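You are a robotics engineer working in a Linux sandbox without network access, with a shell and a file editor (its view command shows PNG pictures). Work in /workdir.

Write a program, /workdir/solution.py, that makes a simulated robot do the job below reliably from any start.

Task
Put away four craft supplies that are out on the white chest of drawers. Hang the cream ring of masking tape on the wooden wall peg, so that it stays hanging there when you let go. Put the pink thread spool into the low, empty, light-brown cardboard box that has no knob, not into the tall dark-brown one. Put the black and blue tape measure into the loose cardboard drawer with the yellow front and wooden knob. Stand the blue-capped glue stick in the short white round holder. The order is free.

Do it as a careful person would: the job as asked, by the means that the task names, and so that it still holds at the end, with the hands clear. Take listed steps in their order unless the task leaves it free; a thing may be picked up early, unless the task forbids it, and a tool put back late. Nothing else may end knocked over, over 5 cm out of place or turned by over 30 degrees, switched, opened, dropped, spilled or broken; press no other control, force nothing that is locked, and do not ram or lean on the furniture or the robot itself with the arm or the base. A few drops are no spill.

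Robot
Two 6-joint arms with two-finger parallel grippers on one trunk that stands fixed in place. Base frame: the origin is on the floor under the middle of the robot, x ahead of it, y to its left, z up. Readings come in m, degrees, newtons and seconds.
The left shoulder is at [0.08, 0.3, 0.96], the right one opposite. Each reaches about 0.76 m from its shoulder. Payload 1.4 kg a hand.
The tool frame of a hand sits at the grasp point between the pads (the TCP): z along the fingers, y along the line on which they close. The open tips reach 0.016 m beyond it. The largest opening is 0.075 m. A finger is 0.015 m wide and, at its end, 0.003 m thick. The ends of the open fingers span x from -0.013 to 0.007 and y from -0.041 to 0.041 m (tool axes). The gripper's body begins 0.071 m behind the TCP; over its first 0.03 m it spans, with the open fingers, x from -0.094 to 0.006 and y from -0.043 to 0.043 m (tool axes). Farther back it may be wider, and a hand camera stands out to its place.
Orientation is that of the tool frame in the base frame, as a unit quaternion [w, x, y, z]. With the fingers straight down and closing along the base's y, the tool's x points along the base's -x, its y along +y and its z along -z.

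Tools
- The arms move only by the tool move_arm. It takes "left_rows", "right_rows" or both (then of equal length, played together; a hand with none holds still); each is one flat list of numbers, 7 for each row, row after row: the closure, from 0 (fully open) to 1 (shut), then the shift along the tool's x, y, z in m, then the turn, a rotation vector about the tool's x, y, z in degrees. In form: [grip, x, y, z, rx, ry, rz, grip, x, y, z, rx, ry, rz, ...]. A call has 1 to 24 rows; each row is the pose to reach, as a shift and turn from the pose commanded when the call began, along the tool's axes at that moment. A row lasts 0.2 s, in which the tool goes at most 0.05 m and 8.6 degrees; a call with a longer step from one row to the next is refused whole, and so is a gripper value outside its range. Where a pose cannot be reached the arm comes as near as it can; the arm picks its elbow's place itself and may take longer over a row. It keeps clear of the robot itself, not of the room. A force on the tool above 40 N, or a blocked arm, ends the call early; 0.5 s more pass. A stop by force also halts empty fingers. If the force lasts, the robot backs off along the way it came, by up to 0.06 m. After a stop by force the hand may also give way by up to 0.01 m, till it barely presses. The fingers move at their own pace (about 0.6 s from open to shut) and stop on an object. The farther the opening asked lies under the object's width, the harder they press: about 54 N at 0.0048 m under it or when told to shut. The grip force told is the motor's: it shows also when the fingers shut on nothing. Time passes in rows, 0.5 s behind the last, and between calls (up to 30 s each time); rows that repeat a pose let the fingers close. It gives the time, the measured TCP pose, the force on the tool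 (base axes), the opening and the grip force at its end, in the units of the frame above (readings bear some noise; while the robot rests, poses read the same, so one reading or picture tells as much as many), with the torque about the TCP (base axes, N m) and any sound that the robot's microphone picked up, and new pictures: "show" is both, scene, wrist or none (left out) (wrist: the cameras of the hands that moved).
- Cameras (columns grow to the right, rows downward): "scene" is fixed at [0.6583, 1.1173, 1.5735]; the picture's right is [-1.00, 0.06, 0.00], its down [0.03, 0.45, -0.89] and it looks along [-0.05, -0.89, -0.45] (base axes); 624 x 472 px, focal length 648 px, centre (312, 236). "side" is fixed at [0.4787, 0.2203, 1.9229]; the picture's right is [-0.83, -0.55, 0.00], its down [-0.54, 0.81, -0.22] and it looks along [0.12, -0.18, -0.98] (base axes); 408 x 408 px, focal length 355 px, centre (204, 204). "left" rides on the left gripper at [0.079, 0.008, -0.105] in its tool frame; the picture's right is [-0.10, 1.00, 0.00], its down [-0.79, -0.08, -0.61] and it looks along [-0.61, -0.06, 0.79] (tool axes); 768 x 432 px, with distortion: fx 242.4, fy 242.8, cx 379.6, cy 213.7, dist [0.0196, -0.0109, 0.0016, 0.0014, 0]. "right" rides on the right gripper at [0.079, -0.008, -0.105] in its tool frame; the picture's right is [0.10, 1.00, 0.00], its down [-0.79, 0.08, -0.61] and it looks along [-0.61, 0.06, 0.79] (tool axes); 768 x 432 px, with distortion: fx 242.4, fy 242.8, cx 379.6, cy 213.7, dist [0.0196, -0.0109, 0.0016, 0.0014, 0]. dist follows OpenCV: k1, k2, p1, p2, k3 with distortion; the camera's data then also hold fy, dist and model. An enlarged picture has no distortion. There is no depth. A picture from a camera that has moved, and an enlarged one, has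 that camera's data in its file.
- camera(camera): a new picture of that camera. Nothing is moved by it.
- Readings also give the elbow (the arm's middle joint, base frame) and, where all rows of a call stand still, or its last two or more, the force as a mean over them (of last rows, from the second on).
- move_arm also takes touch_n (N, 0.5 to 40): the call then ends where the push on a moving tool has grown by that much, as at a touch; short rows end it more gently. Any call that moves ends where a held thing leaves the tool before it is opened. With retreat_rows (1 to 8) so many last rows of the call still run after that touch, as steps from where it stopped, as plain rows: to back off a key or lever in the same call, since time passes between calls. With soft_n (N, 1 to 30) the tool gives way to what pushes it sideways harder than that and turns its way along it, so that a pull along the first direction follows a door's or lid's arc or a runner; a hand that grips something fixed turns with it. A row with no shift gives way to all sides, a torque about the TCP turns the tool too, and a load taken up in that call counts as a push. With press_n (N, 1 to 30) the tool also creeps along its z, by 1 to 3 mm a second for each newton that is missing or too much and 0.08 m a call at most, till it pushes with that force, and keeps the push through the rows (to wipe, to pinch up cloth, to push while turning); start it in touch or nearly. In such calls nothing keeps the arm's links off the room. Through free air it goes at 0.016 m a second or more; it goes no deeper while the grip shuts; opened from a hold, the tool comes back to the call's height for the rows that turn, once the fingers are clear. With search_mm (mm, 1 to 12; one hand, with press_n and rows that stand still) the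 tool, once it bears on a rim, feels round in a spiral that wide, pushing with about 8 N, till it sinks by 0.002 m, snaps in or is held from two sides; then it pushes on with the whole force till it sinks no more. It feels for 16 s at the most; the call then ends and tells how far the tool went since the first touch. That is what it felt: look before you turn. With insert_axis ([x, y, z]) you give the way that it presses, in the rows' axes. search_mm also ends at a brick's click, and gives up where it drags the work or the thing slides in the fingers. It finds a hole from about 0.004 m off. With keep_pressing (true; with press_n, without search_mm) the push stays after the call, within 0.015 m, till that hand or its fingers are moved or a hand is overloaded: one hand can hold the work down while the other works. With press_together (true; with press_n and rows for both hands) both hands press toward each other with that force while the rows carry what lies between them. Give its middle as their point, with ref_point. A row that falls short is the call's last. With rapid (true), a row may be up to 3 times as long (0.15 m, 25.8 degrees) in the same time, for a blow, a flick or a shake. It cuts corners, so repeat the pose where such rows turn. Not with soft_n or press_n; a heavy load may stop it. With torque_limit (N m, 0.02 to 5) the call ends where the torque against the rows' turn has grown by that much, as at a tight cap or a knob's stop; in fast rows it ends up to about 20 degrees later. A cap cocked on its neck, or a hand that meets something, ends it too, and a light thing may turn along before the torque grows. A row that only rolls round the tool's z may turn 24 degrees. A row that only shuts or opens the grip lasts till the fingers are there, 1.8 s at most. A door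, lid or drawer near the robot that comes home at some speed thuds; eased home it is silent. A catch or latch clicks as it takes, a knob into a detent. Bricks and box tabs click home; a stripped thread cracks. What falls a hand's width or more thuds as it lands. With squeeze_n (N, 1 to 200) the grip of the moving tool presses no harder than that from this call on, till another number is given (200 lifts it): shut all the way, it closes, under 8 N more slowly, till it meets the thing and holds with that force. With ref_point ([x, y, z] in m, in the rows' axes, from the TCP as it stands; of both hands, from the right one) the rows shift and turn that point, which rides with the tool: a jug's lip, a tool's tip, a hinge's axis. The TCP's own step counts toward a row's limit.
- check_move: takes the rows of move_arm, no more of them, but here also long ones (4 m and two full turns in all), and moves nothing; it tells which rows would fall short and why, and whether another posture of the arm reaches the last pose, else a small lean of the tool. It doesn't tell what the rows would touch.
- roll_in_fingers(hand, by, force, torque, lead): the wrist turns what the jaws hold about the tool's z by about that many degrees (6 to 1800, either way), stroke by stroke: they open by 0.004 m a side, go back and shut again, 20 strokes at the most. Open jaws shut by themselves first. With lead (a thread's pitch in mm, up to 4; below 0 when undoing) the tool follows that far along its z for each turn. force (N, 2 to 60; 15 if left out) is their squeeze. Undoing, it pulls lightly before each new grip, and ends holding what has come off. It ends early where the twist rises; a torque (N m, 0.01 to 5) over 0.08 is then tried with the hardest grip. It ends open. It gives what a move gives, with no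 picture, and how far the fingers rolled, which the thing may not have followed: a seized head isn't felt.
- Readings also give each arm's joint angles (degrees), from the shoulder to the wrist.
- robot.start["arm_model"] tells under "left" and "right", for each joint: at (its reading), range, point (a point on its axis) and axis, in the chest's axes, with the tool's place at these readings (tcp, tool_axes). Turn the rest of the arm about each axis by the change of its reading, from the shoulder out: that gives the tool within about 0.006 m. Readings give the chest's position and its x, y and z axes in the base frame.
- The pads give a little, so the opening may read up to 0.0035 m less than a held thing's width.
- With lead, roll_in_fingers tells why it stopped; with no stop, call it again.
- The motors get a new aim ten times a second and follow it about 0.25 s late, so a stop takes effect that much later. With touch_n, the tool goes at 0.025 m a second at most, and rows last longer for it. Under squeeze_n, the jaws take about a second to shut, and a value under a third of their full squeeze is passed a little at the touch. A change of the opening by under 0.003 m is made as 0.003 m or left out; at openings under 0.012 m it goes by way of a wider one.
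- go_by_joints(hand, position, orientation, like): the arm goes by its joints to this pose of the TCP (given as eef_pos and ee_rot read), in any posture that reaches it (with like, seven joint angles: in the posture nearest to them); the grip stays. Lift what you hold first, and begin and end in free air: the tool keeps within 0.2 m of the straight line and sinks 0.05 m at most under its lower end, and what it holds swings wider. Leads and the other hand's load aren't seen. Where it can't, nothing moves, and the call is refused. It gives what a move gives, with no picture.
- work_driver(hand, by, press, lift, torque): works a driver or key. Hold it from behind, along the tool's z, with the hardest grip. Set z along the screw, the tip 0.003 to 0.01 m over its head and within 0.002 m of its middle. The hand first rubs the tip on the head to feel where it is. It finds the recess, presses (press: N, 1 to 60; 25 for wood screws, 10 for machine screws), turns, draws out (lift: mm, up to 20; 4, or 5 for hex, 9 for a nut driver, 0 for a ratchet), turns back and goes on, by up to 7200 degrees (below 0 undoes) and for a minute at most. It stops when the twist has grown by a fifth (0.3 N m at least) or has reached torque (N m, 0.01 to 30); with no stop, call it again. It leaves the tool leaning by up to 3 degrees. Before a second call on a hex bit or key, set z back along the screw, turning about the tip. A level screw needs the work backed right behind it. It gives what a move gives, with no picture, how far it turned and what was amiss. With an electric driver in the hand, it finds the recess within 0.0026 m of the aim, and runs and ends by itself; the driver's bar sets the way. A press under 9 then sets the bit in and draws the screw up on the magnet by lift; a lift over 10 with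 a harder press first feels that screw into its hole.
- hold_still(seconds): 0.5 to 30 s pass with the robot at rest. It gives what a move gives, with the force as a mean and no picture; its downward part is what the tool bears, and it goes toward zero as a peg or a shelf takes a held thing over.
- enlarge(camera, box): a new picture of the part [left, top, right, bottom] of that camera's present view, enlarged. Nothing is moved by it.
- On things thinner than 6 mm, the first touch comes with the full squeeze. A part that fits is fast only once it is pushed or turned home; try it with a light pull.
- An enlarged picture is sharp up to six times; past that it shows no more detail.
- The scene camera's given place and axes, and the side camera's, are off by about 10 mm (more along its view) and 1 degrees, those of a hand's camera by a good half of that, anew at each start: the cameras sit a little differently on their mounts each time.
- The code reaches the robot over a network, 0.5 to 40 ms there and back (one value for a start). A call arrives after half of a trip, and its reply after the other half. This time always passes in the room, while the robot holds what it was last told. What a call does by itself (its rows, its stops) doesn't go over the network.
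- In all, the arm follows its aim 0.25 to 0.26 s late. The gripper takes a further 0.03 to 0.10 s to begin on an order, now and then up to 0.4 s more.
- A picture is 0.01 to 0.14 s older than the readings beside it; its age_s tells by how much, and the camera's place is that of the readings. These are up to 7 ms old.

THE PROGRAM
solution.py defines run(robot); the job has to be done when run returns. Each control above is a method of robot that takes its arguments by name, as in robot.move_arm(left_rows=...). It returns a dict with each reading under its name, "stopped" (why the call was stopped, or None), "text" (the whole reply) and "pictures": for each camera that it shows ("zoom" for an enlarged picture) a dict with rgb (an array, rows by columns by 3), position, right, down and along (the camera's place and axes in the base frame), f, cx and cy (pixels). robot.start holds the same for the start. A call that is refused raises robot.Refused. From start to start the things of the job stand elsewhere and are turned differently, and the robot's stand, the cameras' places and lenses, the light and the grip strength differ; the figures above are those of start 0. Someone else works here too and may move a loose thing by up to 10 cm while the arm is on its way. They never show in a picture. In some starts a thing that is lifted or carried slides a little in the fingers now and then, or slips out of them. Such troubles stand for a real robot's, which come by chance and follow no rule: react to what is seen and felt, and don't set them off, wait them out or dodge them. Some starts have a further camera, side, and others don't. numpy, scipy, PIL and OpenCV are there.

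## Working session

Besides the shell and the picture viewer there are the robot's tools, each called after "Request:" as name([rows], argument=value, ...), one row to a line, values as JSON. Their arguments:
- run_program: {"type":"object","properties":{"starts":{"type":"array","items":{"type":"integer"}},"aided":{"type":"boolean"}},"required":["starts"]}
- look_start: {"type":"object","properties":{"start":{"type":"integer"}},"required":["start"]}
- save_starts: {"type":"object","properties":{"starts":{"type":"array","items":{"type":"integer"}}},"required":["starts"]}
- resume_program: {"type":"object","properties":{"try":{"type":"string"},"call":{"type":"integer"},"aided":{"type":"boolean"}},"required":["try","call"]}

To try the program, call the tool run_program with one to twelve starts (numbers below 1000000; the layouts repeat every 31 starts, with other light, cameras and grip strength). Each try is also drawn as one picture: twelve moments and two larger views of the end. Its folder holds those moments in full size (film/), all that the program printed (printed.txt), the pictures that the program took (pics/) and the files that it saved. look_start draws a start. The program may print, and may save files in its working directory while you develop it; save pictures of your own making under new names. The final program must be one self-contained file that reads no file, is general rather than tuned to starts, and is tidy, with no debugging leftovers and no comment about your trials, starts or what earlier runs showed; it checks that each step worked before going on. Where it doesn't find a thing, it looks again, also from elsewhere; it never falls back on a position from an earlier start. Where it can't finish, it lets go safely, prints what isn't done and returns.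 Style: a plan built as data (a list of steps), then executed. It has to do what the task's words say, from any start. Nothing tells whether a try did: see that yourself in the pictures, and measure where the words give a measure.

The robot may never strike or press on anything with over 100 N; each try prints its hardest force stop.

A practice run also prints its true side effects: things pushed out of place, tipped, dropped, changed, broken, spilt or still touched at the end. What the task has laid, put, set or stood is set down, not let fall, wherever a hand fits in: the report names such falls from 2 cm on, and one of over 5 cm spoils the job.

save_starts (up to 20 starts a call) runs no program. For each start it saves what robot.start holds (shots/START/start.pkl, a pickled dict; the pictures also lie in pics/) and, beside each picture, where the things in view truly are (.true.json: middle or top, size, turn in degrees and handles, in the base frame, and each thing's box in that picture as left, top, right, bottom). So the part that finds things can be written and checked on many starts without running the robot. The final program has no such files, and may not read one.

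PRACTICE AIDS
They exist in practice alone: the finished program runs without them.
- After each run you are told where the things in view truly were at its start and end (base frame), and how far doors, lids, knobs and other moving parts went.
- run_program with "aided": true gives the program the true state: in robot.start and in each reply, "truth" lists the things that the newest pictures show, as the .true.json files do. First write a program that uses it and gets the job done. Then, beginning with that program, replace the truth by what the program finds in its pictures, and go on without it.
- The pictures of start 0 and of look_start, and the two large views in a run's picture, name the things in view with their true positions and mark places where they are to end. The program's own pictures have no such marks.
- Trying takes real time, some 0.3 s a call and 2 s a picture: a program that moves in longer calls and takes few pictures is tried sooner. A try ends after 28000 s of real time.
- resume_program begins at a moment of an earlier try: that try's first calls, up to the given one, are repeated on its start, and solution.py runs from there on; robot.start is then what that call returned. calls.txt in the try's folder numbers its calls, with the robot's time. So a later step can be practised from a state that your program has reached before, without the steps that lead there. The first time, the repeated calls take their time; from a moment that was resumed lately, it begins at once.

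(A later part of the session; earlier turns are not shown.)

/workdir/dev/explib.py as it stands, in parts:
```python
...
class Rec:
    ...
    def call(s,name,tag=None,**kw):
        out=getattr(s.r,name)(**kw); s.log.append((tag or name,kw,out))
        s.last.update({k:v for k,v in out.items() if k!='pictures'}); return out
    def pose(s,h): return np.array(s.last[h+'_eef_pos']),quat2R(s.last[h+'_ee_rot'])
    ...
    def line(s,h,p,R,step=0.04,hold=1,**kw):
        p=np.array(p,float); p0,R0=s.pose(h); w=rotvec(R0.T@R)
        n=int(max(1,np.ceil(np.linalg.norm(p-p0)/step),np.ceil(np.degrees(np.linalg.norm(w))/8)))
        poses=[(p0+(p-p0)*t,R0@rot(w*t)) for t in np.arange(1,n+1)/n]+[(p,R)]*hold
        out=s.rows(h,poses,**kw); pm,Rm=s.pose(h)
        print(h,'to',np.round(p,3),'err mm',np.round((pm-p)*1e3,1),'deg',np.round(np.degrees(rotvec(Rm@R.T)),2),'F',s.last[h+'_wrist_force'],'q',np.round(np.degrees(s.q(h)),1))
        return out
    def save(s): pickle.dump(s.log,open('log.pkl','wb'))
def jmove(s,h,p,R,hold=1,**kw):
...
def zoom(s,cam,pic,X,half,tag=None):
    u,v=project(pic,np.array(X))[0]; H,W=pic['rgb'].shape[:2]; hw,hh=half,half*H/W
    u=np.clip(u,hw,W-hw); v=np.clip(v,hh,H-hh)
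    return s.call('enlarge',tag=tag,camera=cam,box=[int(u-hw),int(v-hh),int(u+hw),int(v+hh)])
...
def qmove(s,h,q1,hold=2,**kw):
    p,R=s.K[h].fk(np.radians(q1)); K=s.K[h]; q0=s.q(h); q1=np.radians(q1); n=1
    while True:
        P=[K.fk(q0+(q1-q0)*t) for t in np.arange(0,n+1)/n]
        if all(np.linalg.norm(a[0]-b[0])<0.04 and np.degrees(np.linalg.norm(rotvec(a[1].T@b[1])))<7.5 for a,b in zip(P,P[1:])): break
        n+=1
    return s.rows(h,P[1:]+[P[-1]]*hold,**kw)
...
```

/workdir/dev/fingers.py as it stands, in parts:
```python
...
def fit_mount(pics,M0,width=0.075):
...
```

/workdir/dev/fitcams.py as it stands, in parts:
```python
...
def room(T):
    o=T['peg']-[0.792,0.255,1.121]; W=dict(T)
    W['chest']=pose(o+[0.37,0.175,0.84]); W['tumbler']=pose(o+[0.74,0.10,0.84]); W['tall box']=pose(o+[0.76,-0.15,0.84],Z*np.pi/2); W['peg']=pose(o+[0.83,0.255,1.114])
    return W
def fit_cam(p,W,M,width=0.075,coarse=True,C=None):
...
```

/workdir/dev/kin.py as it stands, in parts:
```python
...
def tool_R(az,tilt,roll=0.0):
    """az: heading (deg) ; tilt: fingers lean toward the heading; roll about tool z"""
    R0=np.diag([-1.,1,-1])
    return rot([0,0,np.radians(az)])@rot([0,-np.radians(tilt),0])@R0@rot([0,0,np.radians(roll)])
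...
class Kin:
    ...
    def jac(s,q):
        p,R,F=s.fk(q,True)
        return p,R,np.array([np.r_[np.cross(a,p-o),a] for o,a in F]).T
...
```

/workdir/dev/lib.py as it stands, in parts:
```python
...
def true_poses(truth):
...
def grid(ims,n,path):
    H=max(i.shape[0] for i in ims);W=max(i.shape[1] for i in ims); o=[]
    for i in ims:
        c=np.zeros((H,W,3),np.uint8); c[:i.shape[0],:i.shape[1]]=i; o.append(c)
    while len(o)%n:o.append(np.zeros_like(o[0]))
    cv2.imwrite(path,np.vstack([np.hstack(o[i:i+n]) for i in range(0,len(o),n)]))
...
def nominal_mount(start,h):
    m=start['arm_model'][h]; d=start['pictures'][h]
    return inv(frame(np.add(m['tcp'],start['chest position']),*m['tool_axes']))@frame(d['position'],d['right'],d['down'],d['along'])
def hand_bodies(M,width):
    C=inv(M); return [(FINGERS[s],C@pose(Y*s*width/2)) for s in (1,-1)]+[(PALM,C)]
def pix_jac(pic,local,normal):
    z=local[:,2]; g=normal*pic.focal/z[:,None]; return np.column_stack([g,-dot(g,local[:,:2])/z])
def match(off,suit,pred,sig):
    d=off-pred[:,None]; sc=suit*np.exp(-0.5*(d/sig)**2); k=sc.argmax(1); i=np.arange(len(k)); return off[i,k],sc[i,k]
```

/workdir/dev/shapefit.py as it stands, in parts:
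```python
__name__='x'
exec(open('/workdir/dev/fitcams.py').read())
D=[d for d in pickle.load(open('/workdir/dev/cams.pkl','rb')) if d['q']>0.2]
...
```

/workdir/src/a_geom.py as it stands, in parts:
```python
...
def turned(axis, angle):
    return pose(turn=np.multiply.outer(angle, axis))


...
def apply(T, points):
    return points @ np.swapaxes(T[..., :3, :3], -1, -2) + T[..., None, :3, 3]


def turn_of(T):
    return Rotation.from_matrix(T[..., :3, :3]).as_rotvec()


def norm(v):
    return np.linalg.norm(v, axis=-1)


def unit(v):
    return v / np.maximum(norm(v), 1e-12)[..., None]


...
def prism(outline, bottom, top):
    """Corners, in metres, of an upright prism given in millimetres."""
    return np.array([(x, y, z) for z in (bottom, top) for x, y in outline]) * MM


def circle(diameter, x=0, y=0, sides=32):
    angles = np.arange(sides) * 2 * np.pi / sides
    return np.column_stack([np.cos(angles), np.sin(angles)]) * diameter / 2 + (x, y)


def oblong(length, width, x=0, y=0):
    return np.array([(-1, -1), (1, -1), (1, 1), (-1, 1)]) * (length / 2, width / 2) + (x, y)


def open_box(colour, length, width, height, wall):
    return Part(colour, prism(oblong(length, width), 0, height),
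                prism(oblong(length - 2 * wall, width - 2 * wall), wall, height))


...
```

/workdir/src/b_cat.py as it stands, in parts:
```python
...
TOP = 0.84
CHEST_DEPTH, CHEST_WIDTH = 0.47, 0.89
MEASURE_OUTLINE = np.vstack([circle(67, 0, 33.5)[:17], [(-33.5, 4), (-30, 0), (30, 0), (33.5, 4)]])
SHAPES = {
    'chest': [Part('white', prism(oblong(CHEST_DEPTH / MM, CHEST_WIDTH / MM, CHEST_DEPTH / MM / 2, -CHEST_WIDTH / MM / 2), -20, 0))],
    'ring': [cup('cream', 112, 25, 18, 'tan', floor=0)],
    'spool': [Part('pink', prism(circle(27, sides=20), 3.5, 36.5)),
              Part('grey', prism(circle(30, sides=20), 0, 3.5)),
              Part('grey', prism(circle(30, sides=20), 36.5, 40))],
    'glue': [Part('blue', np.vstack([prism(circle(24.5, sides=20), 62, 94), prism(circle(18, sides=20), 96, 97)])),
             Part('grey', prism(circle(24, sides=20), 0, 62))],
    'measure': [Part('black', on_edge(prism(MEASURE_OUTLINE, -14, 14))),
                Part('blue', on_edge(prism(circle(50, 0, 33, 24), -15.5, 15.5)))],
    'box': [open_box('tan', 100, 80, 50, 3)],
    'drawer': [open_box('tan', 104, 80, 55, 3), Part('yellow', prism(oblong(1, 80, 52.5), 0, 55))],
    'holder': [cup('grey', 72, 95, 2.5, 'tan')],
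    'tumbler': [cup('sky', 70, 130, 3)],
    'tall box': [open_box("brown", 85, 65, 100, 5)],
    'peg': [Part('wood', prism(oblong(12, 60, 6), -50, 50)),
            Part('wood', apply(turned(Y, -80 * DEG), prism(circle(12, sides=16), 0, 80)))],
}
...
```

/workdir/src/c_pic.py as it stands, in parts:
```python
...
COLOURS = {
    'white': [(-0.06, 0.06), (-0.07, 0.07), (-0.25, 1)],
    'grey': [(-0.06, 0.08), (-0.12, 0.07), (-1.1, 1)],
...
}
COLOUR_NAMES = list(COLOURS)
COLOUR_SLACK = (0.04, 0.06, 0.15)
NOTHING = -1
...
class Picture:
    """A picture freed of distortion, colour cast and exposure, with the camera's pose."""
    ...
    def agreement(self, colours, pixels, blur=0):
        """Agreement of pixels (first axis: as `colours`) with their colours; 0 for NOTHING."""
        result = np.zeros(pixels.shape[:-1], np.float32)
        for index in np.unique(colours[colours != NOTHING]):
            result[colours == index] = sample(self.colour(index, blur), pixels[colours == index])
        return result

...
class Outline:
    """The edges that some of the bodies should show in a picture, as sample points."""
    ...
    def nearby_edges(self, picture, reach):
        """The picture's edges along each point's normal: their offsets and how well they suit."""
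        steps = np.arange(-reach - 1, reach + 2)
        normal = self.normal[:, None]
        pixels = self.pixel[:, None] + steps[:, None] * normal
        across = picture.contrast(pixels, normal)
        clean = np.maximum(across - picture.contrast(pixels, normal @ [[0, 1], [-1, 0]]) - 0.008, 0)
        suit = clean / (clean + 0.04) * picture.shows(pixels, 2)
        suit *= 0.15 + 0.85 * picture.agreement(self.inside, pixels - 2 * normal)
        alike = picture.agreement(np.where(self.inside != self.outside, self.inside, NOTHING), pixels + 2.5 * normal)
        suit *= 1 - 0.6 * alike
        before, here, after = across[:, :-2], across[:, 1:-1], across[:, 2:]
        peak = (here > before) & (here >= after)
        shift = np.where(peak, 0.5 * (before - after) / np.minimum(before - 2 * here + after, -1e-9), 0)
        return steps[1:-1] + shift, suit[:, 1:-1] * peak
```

```bash
cd /workdir; export OMP_NUM_THREADS=1 OPENBLAS_NUM_THREADS=1; cat > dev/armerr.py <<'E'
exec(open('/workdir/dev/lib.py').read())
sys.path.insert(0,'/workdir/dev'); import kin
D=pickle.load(open('/workdir/dev/cams.pkl','rb'))
last=None
for d in D:
    K=kin.Kin(d['st'],d['h']); q=np.radians(np.array(d['rep'][d['h']+'_joint angles'])[kin.IDX]); p,R,J=K.jac(q)
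    Tt=d['C']@inv(d['M']); Tr=d['read']
    e=np.r_[Tt[:3,3]-Tr[:3,3],turn_of(Tt@inv(Tr))]
    W=np.diag([1/0.0015]*3+[1/(0.3*DEG)]*3); dq=np.linalg.solve(J.T@W@W@J+np.eye(6)/(4*DEG)**2,J.T@W@W@e)
    if (d['run'],d['h'])!=last: print(d['run'][-8:],d['h']); last=(d['run'],d['h'])
    if d['run'][-2:] in('t1','t8','t9') and (d['h']=='left' or d['run'][-1]=='8'): print('  q',np.round(q/DEG).astype(int),'e',np.round(e[:3]/MM,1),np.round(e[3:]/DEG,1),'dq',np.round(dq/DEG,1),'sd',np.round(np.sqrt(np.trace(d['cov'][:3,:3]))/MM,1),'fk',np.round(norm(p-Tr[:3,3])/MM,1))
E
python3 dev/armerr.py
```

```text
Traceback (most recent call last):
  File "/workdir/dev/armerr.py", line 6, in <module>
    K=kin.Kin(d['st'],d['h']); q=np.radians(np.array(d['rep'][d['h']+'_joint angles'])[kin.IDX]); p,R,J=K.jac(q)
                                                     ~~~~~~~~^^^^^^^^^^^^^^^^^^^^^^^^
KeyError: 'left_joint angles'
```

```bash
cd /workdir; export OMP_NUM_THREADS=1 OPENBLAS_NUM_THREADS=1; python3 - <<'E'
import pickle
L=pickle.load(open('/workdir/runs/005_start1/log.pkl','rb'))
for t,k,o in L:
    if t=='survey': print({a:b for a,b in o.items() if a not in('pictures','truth')}); break
E
sed -i "s/q=np.radians(np.array(d\['rep'\].*kin.IDX\]);/q=K.ik(d['read'][:3,3],d['read'][:3,:3])[0];/" dev/armerr.py; python3 dev/armerr.py
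```

```text
{'stopped': None, 'text': 'taken', 'taken': ''}
5_start0 left
5_start0 right
5_start1 left
  q [ 25 -15  92  73  95   8] e [-1.1 -2.   1.7] [ 0.2 -0.8 -3.2] dq [ 0.4 -0.6  0.3 -0.5 -1.  -2.7] sd 1.9 fk 0.0
  q [ 45 -14  68  71 110 -59] e [-1.9 -5.7  5.4] [ 1.8 -0.9 -2.5] dq [ 1.4  0.6 -1.4  0.7  0.2 -2.3] sd 3.9 fk 0.0
  q [  63   -8   68   76  122 -104] e [-0.  -6.5  1.1] [ 1.3 -0.2 -2.6] dq [ 0.   0.3 -0.4 -0.4 -1.2 -2.8] sd 3.8 fk 0.0
  q [  39   -3   55   80  107 -105] e [-3.8 -4.1 -2.4] [ 1.  -1.4 -3.1] dq [ 0.5 -3.   5.  -3.3 -0.9 -3.1] sd 4.5 fk 0.0
  q [ 11 -18  78  76  81   0] e [-4.7 -3.5  6.4] [ 1.5 -1.7 -2.7] dq [ 1.6 -0.5 -1.   0.5  0.5 -2. ] sd 2.6 fk 0.0
  q [11  7 83 75 88 -9] e [-2.4 -1.5  3.4] [-0.4 -1.3 -3.1] dq [ 0.3 -1.6  1.1 -0.8 -0.8 -2.7] sd 1.3 fk 0.0
  q [13  6 96 59 94 12] e [-0.6  0.3  2.9] [-0.5 -0.4 -3.2] dq [-0.4 -0.7  0.2 -0.2 -1.6 -3.2] sd 0.9 fk 0.0
  q [ 22  17  74  74  76 -46] e [-0.2 -0.3  2.6] [-0.7 -1.8 -2.8] dq [-0.  -1.6  1.6 -1.3 -0.6 -2.8] sd 1.2 fk 0.0
  q [12 17 79 55 85 -8] e [-3.9 -2.   7.4] [ 0.9 -1.  -2.8] dq [ 0.6 -1.2  0.   0.6 -0.2 -2.5] sd 0.9 fk 0.0
  q [  5  21  70  64  65 -44] e [ 0.8 -1.   4. ] [ 0.3 -2.1 -2.9] dq [ 0.  -0.7  0.4 -0.4 -0.8 -3. ] sd 1.1 fk 0.0
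  q [ 13 -17 113  16 107   7] e [ -7.2 -19.3   5.6] [ 4.5 -0.2  1. ] dq [ 6.6  0.1 -1.2  1.5  8.6 -1.3] sd 5.6 fk 0.0
  q [  0  10 103 -15  90   1] e [-12.4  -4.    6.8] [ 3.3 -0.9 -0.3] dq [ 1.  -3.   2.8 -0.8  1.2 -3.2] sd 7.4 fk 0.0
5_start1 right
_start22 left
_start22 right
5_start3 left
5_start3 right
5_start8 left
  q [ 24 -15  92  73  94   7] e [ 2.  -1.4  2.2] [-0.  -1.8  0.6] dq [ 0.8 -0.8  0.6 -1.4  1.3  0.9] sd 1.9 fk 0.0
  q [ 46 -14  70  71 110 -59] e [-1.8  3.   7.8] [-0.9 -0.9  0.6] dq [ 0.1 -0.1 -1.3  0.4  0.6  0.4] sd 3.4 fk 0.0
  q [  62   -8   68   75  122 -105] e [-1.4 -1.5  5. ] [-1.  -0.9  0.8] dq [ 0.9  0.2 -0.6 -0.4  1.4  1.1] sd 4.2 fk 0.0
  q [  39   -2   53   81  107 -105] e [-5.1 -3.1 -1. ] [-0.6 -1.5  0.6] dq [ 2.  -2.2  4.  -2.8  2.2  1.4] sd 4.3 fk 0.0
  q [ 11 -19  79  76  81   0] e [-3.3 -1.6  5. ] [ 0.5 -1.5  1. ] dq [ 1.8 -1.1 -0.  -0.5  2.5  1.5] sd 2.6 fk 0.0
  q [19 10 79 76 90  0] e [1.1 0.7 4.5] [ 0.6 -1.4  0.4] dq [ 0.4 -0.7 -0.2 -0.3  1.2  0.5] sd 1.4 fk 0.0
  q [21 10 92 60 97 20] e [0.5 0.  4.9] [ 0.5 -1.4  0.3] dq [ 0.5 -0.9  0.1 -0.3  1.2  0.5] sd 0.8 fk 0.0
  q [ 28  24  66  75  77 -39] e [0.4 0.6 2.5] [ 0.6 -1.8  0.6] dq [ 0.5 -1.3  1.4 -1.5  1.6  0.8] sd 1.1 fk 0.0
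  q [19 19 77 55 89 -1] e [-4.4 -3.7  6.5] [ 1.  -1.7  0.9] dq [ 1.4 -1.8  1.3 -0.8  2.4  1.3] sd 0.8 fk 0.0
  q [ 12  22  69  61  67 -37] e [-1.8 -1.4  2.1] [ 0.8 -1.2  0.6] dq [ 0.7 -1.5  1.7 -1.5  1.6  0.7] sd 1.0 fk 0.0
  q [ 23 -13 110  17 116  10] e [-13.8  -8.9  17.2] [2.1 0.2 2. ] dq [ 4.3 -0.5 -3.8  5.6  6.5  0.9] sd 5.6 fk 0.0
  q [  8  10 103 -15  98   2] e [-14.   -7.9   8.3] [-0.2 -1.4  2.4] dq [ 2.4 -3.   2.8 -1.1  4.7  0.7] sd 8.3 fk 0.0
5_start8 right
  q [ 25 -15  91  74  95   8] e [0.6 1.6 0.2] [-0.   0.2 -0.4] dq [ 0.3  0.5 -0.5  0.3  0.3  0.7] sd 1.8 fk 0.0
  q [ 45 -15  71  70 110 -60] e [-4.5  4.8 -1.4] [-0.8 -0.  -0.3] dq [ 2.5  0.3 -0.1  0.7  2.6  1.3] sd 2.9 fk 0.0
  q [  62   -9   69   75  122 -105] e [-12.9   4.6  -4.5] [-1.1 -1.4 -0.1] dq [ 4.2 -1.1  2.7 -0.1  4.2  2.2] sd 3.5 fk 0.0
  q [  38   -3   54   80  106 -106] e [-13.7   5.4  -4.4] [-0.7 -1.2 -0. ] dq [ 3.9 -3.3  5.5 -2.1  3.7  1.7] sd 4.1 fk 0.0
  q [ 11 -19  78  76  81   0] e [-1.9  1.4  1.2] [ 0.2  0.3 -0.3] dq [ 0.5  0.1 -0.6  0.6  0.4  0.7] sd 2.2 fk 0.0
  q [35 13 72 76 95 14] e [-0.2 -0.2 -0.2] [-0.3  0.3 -0.7] dq [ 0.   0.3 -0.4  0.5  0.3  0.7] sd 1.3 fk 0.0
  q [ 27  13  72  75 104  34] e [-2.5  1.2  0.7] [ 0.1  0.1 -0.2] dq [ 0.3 -0.2  0.1  0.3  0.   0.5] sd 0.9 fk 0.0
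  q [ 32  42  33  82  80 -24] e [-1.8 -0.2 -0.9] [-0.8 -0.2 -0.8] dq [ 0.5 -0.4  0.8 -0.2  1.2  0.8] sd 1.2 fk 0.0
  q [25 24 63 52 95  6] e [-3.9  3.6  1.5] [-0.8  0.2 -0.3] dq [ 0.9  0.2 -0.8  1.2  1.3  0.5] sd 1.8 fk 0.0
  q [ 22  26  58  57  76 -18] e [-3.7  1.9  2.1] [-0.8  0.1 -0.5] dq [ 0.7 -0.2 -0.4  0.8  1.3  0.6] sd 1.3 fk 0.0
  q [ 39  11  77  65 103  25] e [-0.7  0.3 -0.4] [-0.4  0.3 -0.7] dq [ 0.2  0.5 -0.7  0.8  0.5  0.8] sd 0.9 fk 0.0
5_start9 left
  q [ 25 -15  92  73  95   8] e [ 6.2  4.  -3.4] [1.9 3.  0.3] dq [-1.2  3.6 -2.8  2.6 -0.1 -1. ] sd 2.4 fk 0.0
  q [ 45 -15  70  71 110 -60] e [10.4  5.7 -5.3] [2.6 2.5 0.5] dq [-3.2  2.8 -2.9  2.9 -2.1 -1.8] sd 3.8 fk 0.0
  q [  62   -8   68   75  122 -105] e [13.5  0.8 -7.4] [3.2 1.2 0.5] dq [-2.9  2.3 -1.4  1.2 -1.4 -2.3] sd 4.2 fk 0.0
  q [  38   -4   55   79  107 -106] e [ 11.1   1.1 -11. ] [2.2 2.6 0.3] dq [-1.8  2.7 -1.8  2.  -1.  -1.1] sd 4.8 fk 0.0
  q [ 11 -20  79  76  80   1] e [ 3.6  2.1 -6.1] [1.1 3.4 0.4] dq [-0.3  2.9 -2.1  2.7  0.4 -0.3] sd 2.7 fk 0.0
  q [24 26 58 80 91  3] e [ 3.3  7.4 -1.7] [1.5 2.8 0.1] dq [-1.1  3.5 -4.9  4.4 -0.1 -1. ] sd 1.4 fk 0.0
  q [25 25 72 66 98 24] e [ 3.   7.4 -1. ] [ 1.7  3.2 -0.1] dq [-1.   3.5 -5.3  5.1 -0.1 -1.2] sd 0.9 fk 0.0
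  q [23 35 51 63 92  3] e [ 1.   3.7 -2.9] [2.2 3.1 0.2] dq [-0.2  4.3 -7.4  6.5  0.6 -0.4] sd 0.9 fk 0.0
  q [ 16  43  37  72  69 -33] e [ 1.4  3.6 -6.9] [1.6 3.3 0.1] dq [-0.2  5.  -8.1  6.4  0.5 -0.4] sd 1.0 fk 0.0
  q [ 28   1  98  16 120  13] e [ -6.2   0.2 -10.7] [2.4 2.7 1.5] dq [ 1.2  0.9 -0.8  3.6  2.7  0.4] sd 3.8 fk 0.0
  q [ 13  23  86 -11 103   2] e [ -4.   -1.4 -12.1] [1.7 3.5 0.9] dq [ 0.7  0.4 -0.9  4.1  1.7 -0.7] sd 7.8 fk 0.0
5_start9 right
```

```bash
cd /workdir; cat > dev/e4.py <<'E'
def run(robot):
    r=Rec(robot)
    T={t['name']:np.array(t.get('centre',t.get('top'))) for t in robot.start['truth']}
    o=T['wall peg']-[0.792,0.255,1.121]; T['tall']=o+[0.77,-0.15,0.89]; T['tumbler']=o+[0.74,0.1,0.9]
    try:
        for h,s in(('left',1),('right',-1)):
            p=r.pose(h)[0]; r.line(h,[min(p[0],0.36),p[1],1.02],tool_R(0,10)); r.qmove(h,[0,-25,105,70,90,0])
        def shot(h,names):
            pic=r.call('camera',tag='near',camera=h)['pictures'][h]
            for n in names: r.zoom(h,pic,T[n],80,tag='z '+n)
        r.jmove('left',[0.39,0.18,0.99],tool_R(-15,20),hold=3); shot('left',['tape measure','unfitted cardboard drawer','masking tape','tall','tumbler','glue stick'])
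        r.jmove('left',[0.45,0.25,1.15],tool_R(-5,60,-90),hold=3); shot('left',['wall peg','tape measure'])
        r.qmove('left',[0,-25,105,70,90,0])
        r.jmove('right',[0.40,-0.13,1.04],tool_R(35,20),hold=3); shot('right',['tape measure','thread spool','glue stick','short cardboard holder','brown cardboard box','wall peg'])
        r.qmove('right',[15,-15,91,70,90,0]); r.qmove('right',[62,-8,68,76,122,-105],hold=3); shot('right',['wall peg','short cardboard holder','brown cardboard box','tape measure'])
    finally: r.save()
E
sed -i "s/^    print(h,'to'/    0 and print(h,'to'/; s/^        print(h,'to'/        0 and print(h,'to'/" dev/explib.py; cat dev/kin.py dev/explib.py dev/e4.py > solution.py
```

```text
(no output)
```

Request:
run_program(starts=[8], aided=true)

```text
start 8: the program ran to its end; ended at 26 s after 32 calls; force stops 0; side effects: none; picture: runs/006_start8/film.png
truly, at the start (base frame, m): masking tape middle [0.53, 0.16, 0.852], turned -90.0 degrees; wall peg top [0.742, 0.305, 1.121], turned -90.0 degrees; thread spool middle [0.47, -0.02, 0.86], turned -90.0 degrees; brown cardboard box middle [0.57, -0.12, 0.865], turned -90.0 degrees; tape measure middle [0.39, 0.179, 0.873], turned 0.0 degrees; unfitted cardboard drawer middle [0.392, 0.07, 0.867], turned -90.0 degrees; glue stick middle [0.37, -0.07, 0.888], turned -90.0 degrees; short cardboard holder top [0.43, -0.16, 0.843], turned -90.0 degrees; index card middle [0.4, -0.28, 0.84], turned -88.0 degrees; sticky label middle [0.4, -0.41, 0.841], turned -90.0 degrees; label backing card middle [0.4, -0.41, 0.84], turned -90.0 degrees; rubber stamp middle [0.53, -0.27, 0.879], turned -90.0 degrees; short cardboard holder middle [0.43, -0.16, 0.887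], turned -90.0 degrees; ink pad middle [0.58, -0.39, 0.848], turned -90.0 degrees; press platen middle [0.46, 0.51, 0.848], slid to 0.0 (shut 0.0, open 0.056); press screw handle middle [0.46, 0.489, 0.998], turned to 0.0 degrees (shut 0.0, open 2520.0)
truly, at the end (base frame, m): masking tape middle [0.53, 0.16, 0.852], turned -90.0 degrees; wall peg top [0.742, 0.305, 1.121], turned -90.0 degrees; thread spool middle [0.47, -0.02, 0.86], turned -90.0 degrees; brown cardboard box middle [0.57, -0.12, 0.865], turned -90.0 degrees; tape measure middle [0.39, 0.179, 0.873], turned 0.0 degrees; unfitted cardboard drawer middle [0.392, 0.07, 0.867], turned -90.0 degrees; glue stick middle [0.37, -0.07, 0.888], turned -90.0 degrees; short cardboard holder top [0.43, -0.16, 0.843], turned -90.0 degrees; press screw handle middle [0.46, 0.489, 0.998], turned to 0.0 degrees (shut 0.0, open 2520.0); stirring stick middle [0.586, -0.12, 1.371], turned -90.0 degrees; pencil middle [0.17, 0.418, 0.764], turned -4.0 degrees; press platen middle [0.46, 0.51, 0.848], slid to 0.0 (shut 0.0, open 0.056); blue cardboard box middle [0.67, -0.1, 1.395], turned -94.0 degrees; pencilled card middle [0.2, 0.505, 0.761], turned -4.0 degrees; blue box lid middle [0.67, -0.1, 1.415], turned -94.0 degrees; short cardboard holder middle [0.43, -0.16, 0.887], turned -90.0 degrees
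truly, parts that move: press platen slides from 0 (shut) to 56 (open) mm: 0 at the start, 0 to 0 on the way, 0 at the end; press screw handle turns from 0 (shut) to 2520 (open) degrees: 0 at the start, 0 to 0 on the way, 0 at the end; top right craft chest drawer slides from 0 (shut) to 373 (open) mm: 0 at the start, 0 to 0 on the way, 0 at the end; top left craft chest drawer slides from 0 (shut) to 373 (open) mm: 0 at the start, 0 to 0 on the way, 0 at the end
```

```bash
cd /workdir; export OMP_NUM_THREADS=1 OPENBLAS_NUM_THREADS=1
python3 - <<'E'
import re
s=open('/workdir/src/b_cat.py').read()
s=s.replace("0.47, 0.89","0.472, 0.894").replace("-CHEST_WIDTH / MM / 2), -20, 0)","-CHEST_WIDTH / MM / 2), -1, 0)").replace('"brown", 85, 65, 100, 5',"'brown', 95, 70, 108, 6")
s=s.replace("prism(oblong(12, 60, 6), -50, 50)","prism(oblong(10, 60, 5), -50, 50)").replace("0, 80)))],","0, 88)))],")
open('/workdir/src/b_cat.py','w').write(s)
s=open('/workdir/dev/fitcams.py').read()
s=s.replace("[0.37,0.175,0.84]","[0.368,0.1785,0.84]").replace("[0.76,-0.15,0.84]","[0.77,-0.15,0.84]").replace("[0.83,0.255,1.114]","[0.834,0.255,1.113]")
open('/workdir/dev/fitcams.py','w').write(s)
s=open('/workdir/src/c_pic.py').read()
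a=s.index("    'white': [");b=s.index("}\nCOLOUR_NAMES")
s=s[:a]+"""    'white': [(-0.03, 0.03), (-0.04, 0.04), (-0.25, 1)],
    'grey': [(-0.03, 0.06), (-0.09, 0.03), (-1.0, 1)],
    'cream': [(0.01, 0.07), (-0.17, -0.09), (-0.9, 1)],
    'tan': [(0.14, 0.31), (-0.55, -0.25), (-1.9, -0.2)],
    'yellow': [(0.12, 0.21), (-0.80, -0.52), (-1.7, -0.2)],
    'blue': [(-0.50, -0.15), (0.30, 0.80), (-1.9, -0.2)],
    'sky': [(-0.22, -0.09), (0.04, 0.16), (-1.0, 0.1)],
    'pink': [(0.38, 0.70), (0.06, 0.30), (-1.7, -0.2)],
    'black': [(-0.04, 0.08), (-0.10, 0.08), (-9, -1.1)],
    'brown': [(0.35, 0.50), (-0.62, -0.38), (-1.8, -0.5)],
    'wood': [(0.21, 0.34), (-0.50, -0.30), (-1.7, -0.4)],
"""+s[b:]
s=s.replace("COLOUR_SLACK = (0.04, 0.06, 0.15)","COLOUR_SLACK = (0.035, 0.045, 0.15)")
open('/workdir/src/c_pic.py','w').write(s)
E
cat > dev/zoomcheck.py <<'E'
__name__='x'
exec(open('/workdir/dev/fitcams.py').read())
L=pickle.load(open('/workdir/runs/006_start8/log.pkl','rb')); st=L[0][2]; W=room(true_poses(sum([o.get('truth',[]) for t,k,o in L],[]))); ims=[]
for t,k,o in L:
    if t=='near':
        h=k['camera']; p=Picture(o['pictures'][h]); p.M0=nominal_mount(st,h); M,x=fit_mount([p],p.M0); C=fit_cam(p,W,M)[0]
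    if t.startswith('z '):
        p=Picture(o['pictures']['zoom']); ol=Outline(p,[(SHAPES[n],inv(C)@W[n]) for n in W]+hand_bodies(M,0.075),range(len(W)))
        im=(255*(p.rgb[:,:,::-1]/255)**0.7).astype(np.uint8)
        for u,v in ol.pixel.round().astype(int): im[v:v+2,u:u+2]=(0,255,0)
        ims.append(im[:,124:644])
sel=[int(a) for a in sys.argv[1:]]
grid([ims[i] for i in sel],4,'/workdir/view/a.png')
E
python3 dev/zoomcheck.py 0 1 3 6 7 8 10 11 12 14 15 17
```

```text
(no output)
```

View /workdir/view/a.png

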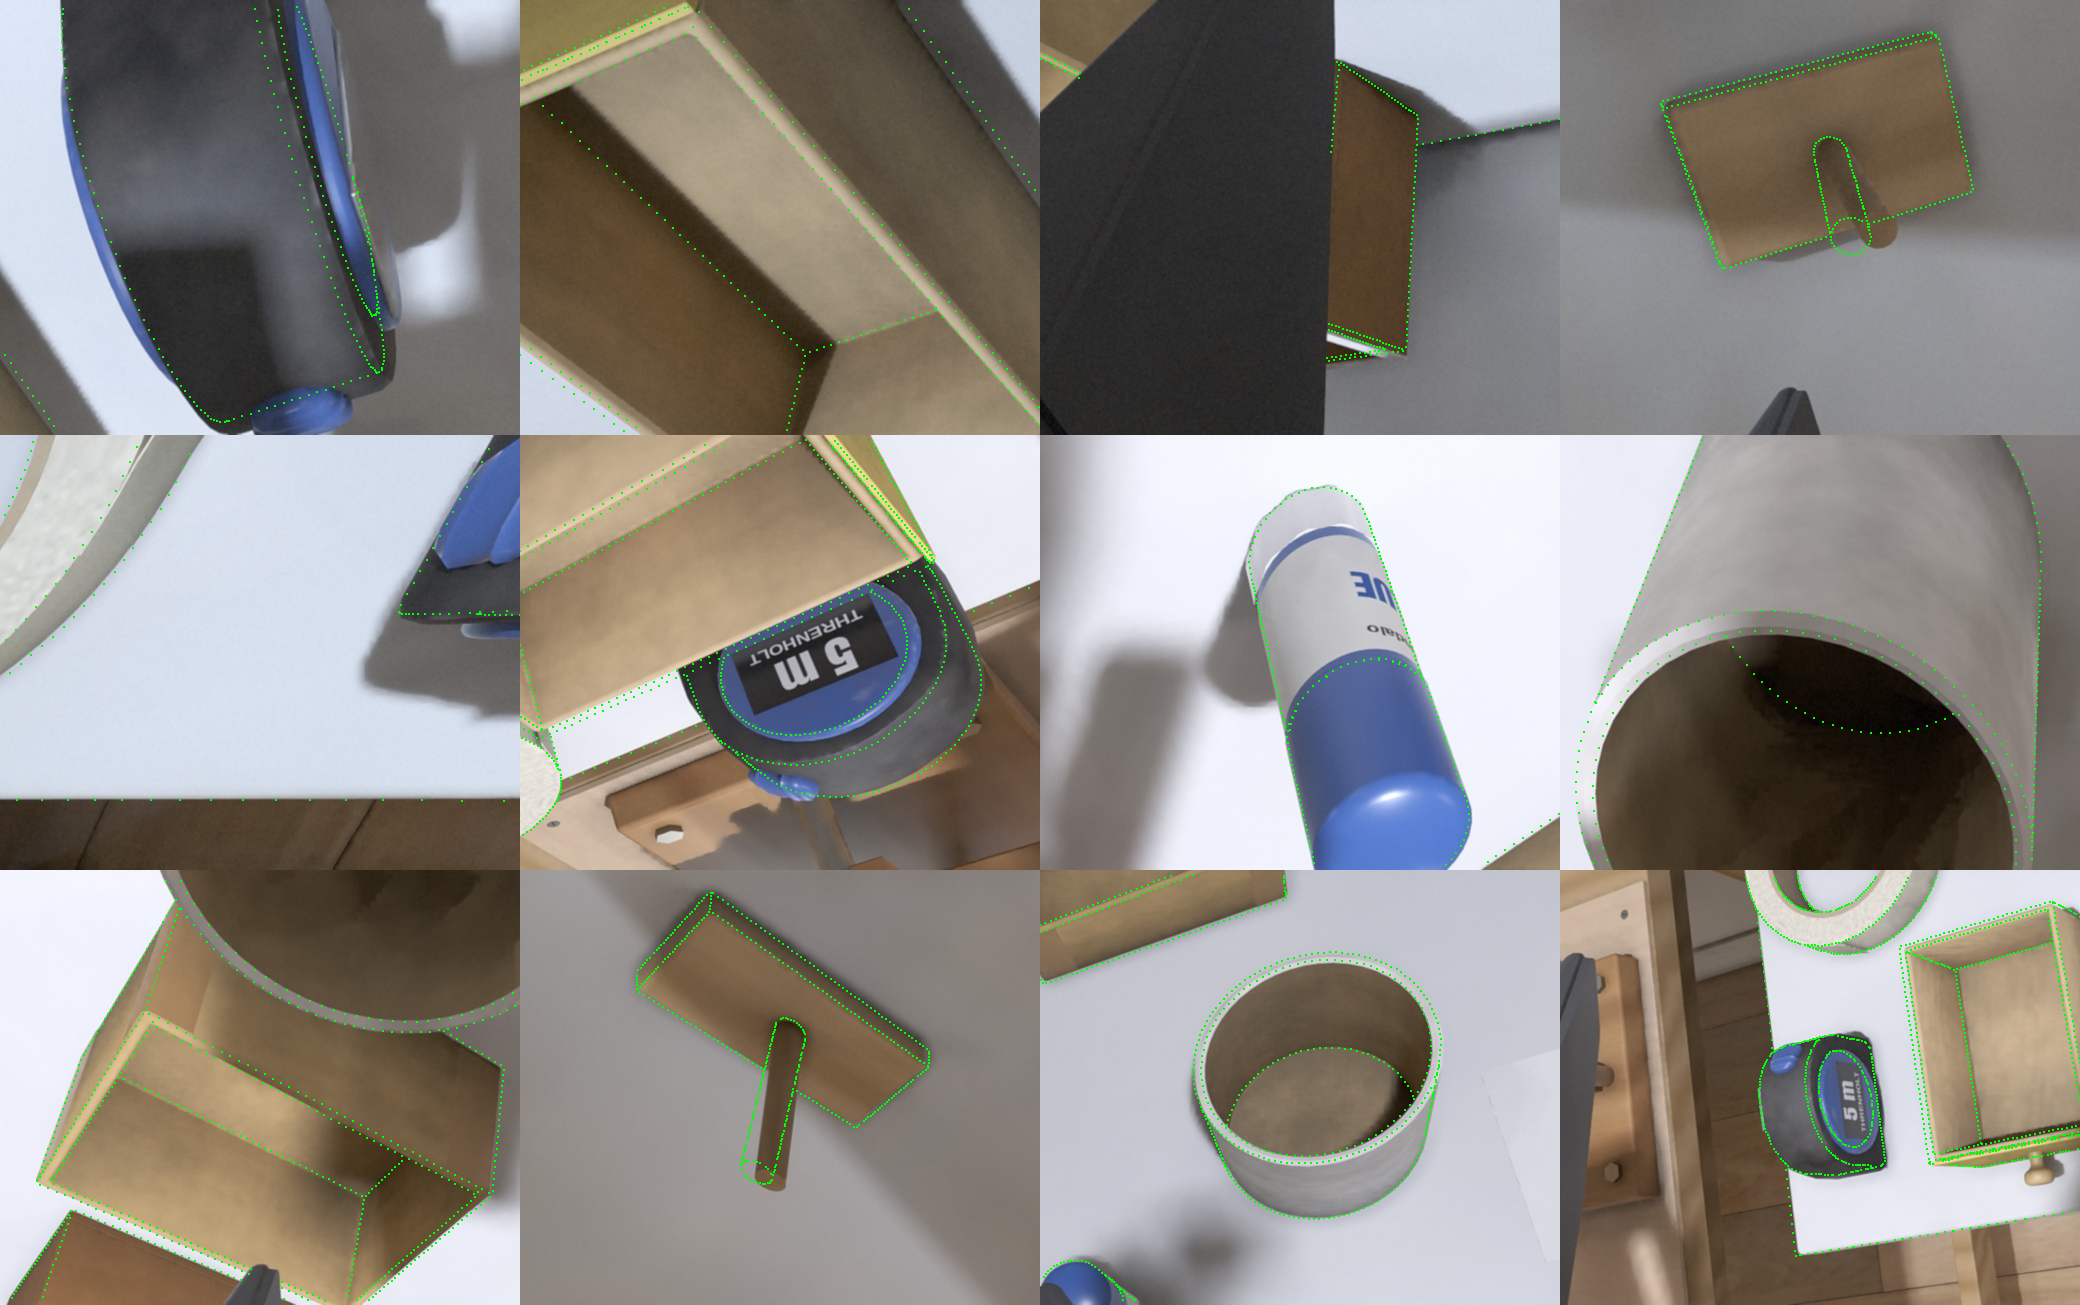

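```bash
cd /workdir; export OMP_NUM_THREADS=1 OPENBLAS_NUM_THREADS=1
python3 - <<'E'
s=open('/workdir/src/b_cat.py').read()
s=s.replace("prism(oblong(10, 60, 5), -50, 50)","prism(oblong(11, 60, 5.5), -50, 50)").replace("apply(turned(Y, -80 * DEG), prism(circle(12, sides=16), 0, 88))","apply(turned(Y, -90 * DEG), prism(circle(12, sides=16), 0, 80))")
s=s.replace("cup('grey', 72, 95, 2.5, 'tan')","cup('grey', 72, 95, 3, 'tan')").replace("sides=20), 62, 94)","sides=20), 61, 94)").replace("sides=20), 0, 62)","sides=20), 0, 61)")
s=s.replace("prism(MEASURE_OUTLINE, -14, 14)","prism(MEASURE_OUTLINE, -15, 15)").replace("prism(circle(50, 0, 33, 24), -15.5, 15.5)","prism(circle(54, 0, 34, 24), -16, 16)")
s=s.replace("open_box('tan', 104, 80, 55, 3)","open_box('tan', 104, 78, 54, 2.5)").replace("open_box('tan', 100, 80, 50, 3)","open_box('tan', 100, 80, 50, 2.5)")
open('/workdir/src/b_cat.py','w').write(s)
s=open('/workdir/dev/fitcams.py').read()
s=s.replace("[0.834,0.255,1.113]","[0.832,0.255,1.115]")
open('/workdir/dev/fitcams.py','w').write(s)
s=open('/workdir/src/c_pic.py').read()
s=s.replace("suit *= 0.15 + 0.85 * picture.agreement(self.inside, pixels - 2 * normal)","suit *= np.maximum(*(picture.agreement(self.inside, pixels - k * normal) for k in (1.5, 2.5)))")
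open('/workdir/src/c_pic.py','w').write(s)
E
cat > dev/shapefit2.py <<'E'
__name__='x'
exec(open('/workdir/dev/fitcams.py').read())
items=[]
L=pickle.load(open('/workdir/runs/006_start8/log.pkl','rb')); st=L[0][2]; W=room(true_poses(sum([o.get('truth',[]) for t,k,o in L],[])))
for t,k,o in L:
    if t=='near':
        h=k['camera']; p=Picture(o['pictures'][h]); p.M0=nominal_mount(st,h); M,x=fit_mount([p],p.M0); C=fit_cam(p,W,M)[0]
    if t.startswith('z '): items.append((o['pictures']['zoom'],W,C,M,'zoom'))
for d in pickle.load(open('/workdir/dev/cams.pkl','rb')):
    items.append((d['rep']['pictures'][d['h']],room({**d['W'],'peg':true_poses(d['st']['truth'])['peg']}),d['C'],d['M'],'plain'))
rows=[]
for data,W,C,M,kind in items:
    p=Picture(data); T=inv(C)@W['measure']
    o=Outline(p,[(SHAPES[n],inv(C)@W[n]) for n in W]+hand_bodies(M,0.075),[list(W).index('measure')])
    if not len(o.owner): continue
    off,suit=o.nearby_edges(p,10 if kind=='plain' else 30); sc=o.local[:,2]/p.focal[0]/MM
    r,w=match(off,suit,np.zeros(len(off)),(3/sc)[:,None].clip(0,10 if kind=='zoom' else 3)); g=unit(pix_jac(p,o.local,o.normal))@T[:3,:3]
    k=(w>0.3)&(o.inside!=o.outside); rows.append(np.c_[o.point/MM,g,r*sc,o.inside][k])
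R=np.vstack(rows); ang=np.degrees(np.arctan2(R[:,2]-33.5,R[:,0]))
for col in('black','blue'):
    m=(R[:,7]==COLOUR_NAMES.index(col))&((norm(R[:,[0,2]]-[0,34])>28)==(col=='black')); rad=m&(abs(R[:,4])<0.5)
    print(col,'radial',[(a,round(float(np.median(R[k,6])),1),int(k.sum())) for a in range(-180,180,20) if (k:=rad&(abs(ang-a-10)<10)).sum()>10])
    print(col,'sides',[(s,round(float(np.median(R[k,6])),1),int(k.sum())) for s in(-1,1) if (k:=m&(R[:,4]*s>0.85)).sum()>5])
E
python3 dev/shapefit.py; python3 dev/shapefit2.py
```

```text
('ring', 0) lo [-56. -56.   0.] d [-0.3 -0.3  0.5] hi [56. 56. 25.] d [ 0.4 -0.2 -0.1] 0.48
('ring', 1) lo [-38. -38.   0.] d [0.3 0.2 0.9] hi [38. 38. 25.] d [-0.  -0.2  0. ] 0.46
('spool', 0) lo [-13.5 -13.5   3.5] d [1.  0.6 4.6] hi [13.5 13.5 36.5] d [-0.4 -0.4 -2.1] 0.61
('spool', 1) lo [-15. -15.   0.] d [2.4 3.  8.3] hi [15.  15.   3.5] d [-2.6 -2.5  2.9] 0.29
('spool', 2) lo [-15.  -15.   36.5] d [-0.6 -1.3  0.8] hi [15. 15. 40.] d [ 1.   0.9 -2.2] 0.23
('box', 0) lo [-50. -40.   0.] d [ 0.8  2.3 -0.7] hi [50. 40. 50.] d [-1.3 -1.5 -0.6] 0.58
('box', 1) lo [-47.5 -37.5   2.5] d [-1.1  0.1 -0.4] hi [47.5 37.5 50. ] d [-0.1  0.3  0.3] 0.45
('measure', 0) lo [-33.5 -15.    0. ] d [-0.7 -0.   1.4] hi [33.5 15.  67. ] d [ 0.5  0.2 -1.3] 0.39
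('measure', 1) lo [-27. -16.   7.] d [-1.8 -0.5 -0.7] hi [27. 16. 61.] d [-0.6 -0.5  1.9] 0.49
('drawer', 0) lo [-52. -39.   0.] d [0.2 0.7 0.7] hi [52. 39. 54.] d [ 0.4 -0.7 -1.1] 0.55
('drawer', 1) lo [-49.5 -36.5   2.5] d [-0.2 -1.8 -0.8] hi [49.5 36.5 54. ] d [-0.7 -0.  -0.2] 0.43
('drawer', 2) lo [ 52. -40.   0.] d [0.8 0.2 0.9] hi [53. 40. 55.] d [-0.1 -0.1 -0.4] 0.53
('glue', 0) lo [-12.2 -12.2  61. ] d [ 0.7  0.7 -0.6] hi [12.2 12.2 97. ] d [-0.7 -0.4  1.3] 0.71
('glue', 1) lo [-12. -12.   0.] d [-0.2 -0.1  1.8] hi [12. 12. 61.] d [ 0.  -0.1 -0.5] 0.24
('holder', 0) lo [-36. -36.   0.] d [ 4.6  3.  -2.3] hi [36. 36. 95.] d [-3.7 -5.2  0.9] 0.28
('holder', 1) lo [-33. -33.   3.] d [0.7 0.3 5. ] hi [33. 33. 95.] d [-0.8 -1.5  0.6] 0.67
('chest', 0) lo [   0. -894.   -1.] d [-0.2 -1.3  0.4] hi [472.   0.   0.] d [ 2.1  0.8 -0.2] 0.48
('tumbler', 0) lo [-35. -35.   0.] d [ 0.5 -0.5 -1.3] hi [ 35.  35. 130.] d [-0.9  0.3  1.2] 0.5
('tumbler', 1) lo [-32. -32.   3.] d [-0.4 -1.8  0. ] hi [ 32.  32. 130.] d [3.4 1.7 0.3] 0.52
('tall box', 0) lo [-47.5 -35.    0. ] d [0.1 0.5 0.6] hi [ 47.5  35.  108. ] d [ 0.  -0.2  0.9] 0.52
('tall box', 1) lo [-41.5 -29.    6. ] d [ 2.6 -0.9  0. ] hi [ 41.5  29.  108. ] d [7.4 5.3 1.9] 0.3
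('peg', 0) lo [  0. -30. -50.] d [ 5.4  0.4 -2.5] hi [11. 30. 50.] d [ 2.9  0.5 -6. ] 0.41
('peg', 1) lo [-80.  -6.  -6.] d [1.6 0.4 2.1] hi [0. 6. 6.] d [ 2.1  0.  -0.7] 0.24
black radial [(-180, 0.7, 83), (-160, 1.6, 85), (-140, 0.7, 438), (-60, 1.2, 88), (-40, 1.2, 57), (-20, 0.9, 69), (0, -0.6, 91), (20, 0.3, 213), (40, 0.5, 149), (60, -0.1, 72), (80, -1.2, 37), (100, -1.3, 51), (120, -0.3, 122), (140, 0.2, 130), (160, 0.1, 60)]
black sides [(-1, 0.0, 661), (1, 0.2, 497)]
blue radial [(-160, 1.1, 28), (-40, -0.7, 26), (-20, -1.1, 24), (20, -0.6, 29), (120, 1.9, 32), (160, 2.0, 39)]
blue sides [(-1, 1.7, 113), (1, 0.1, 76)]
```

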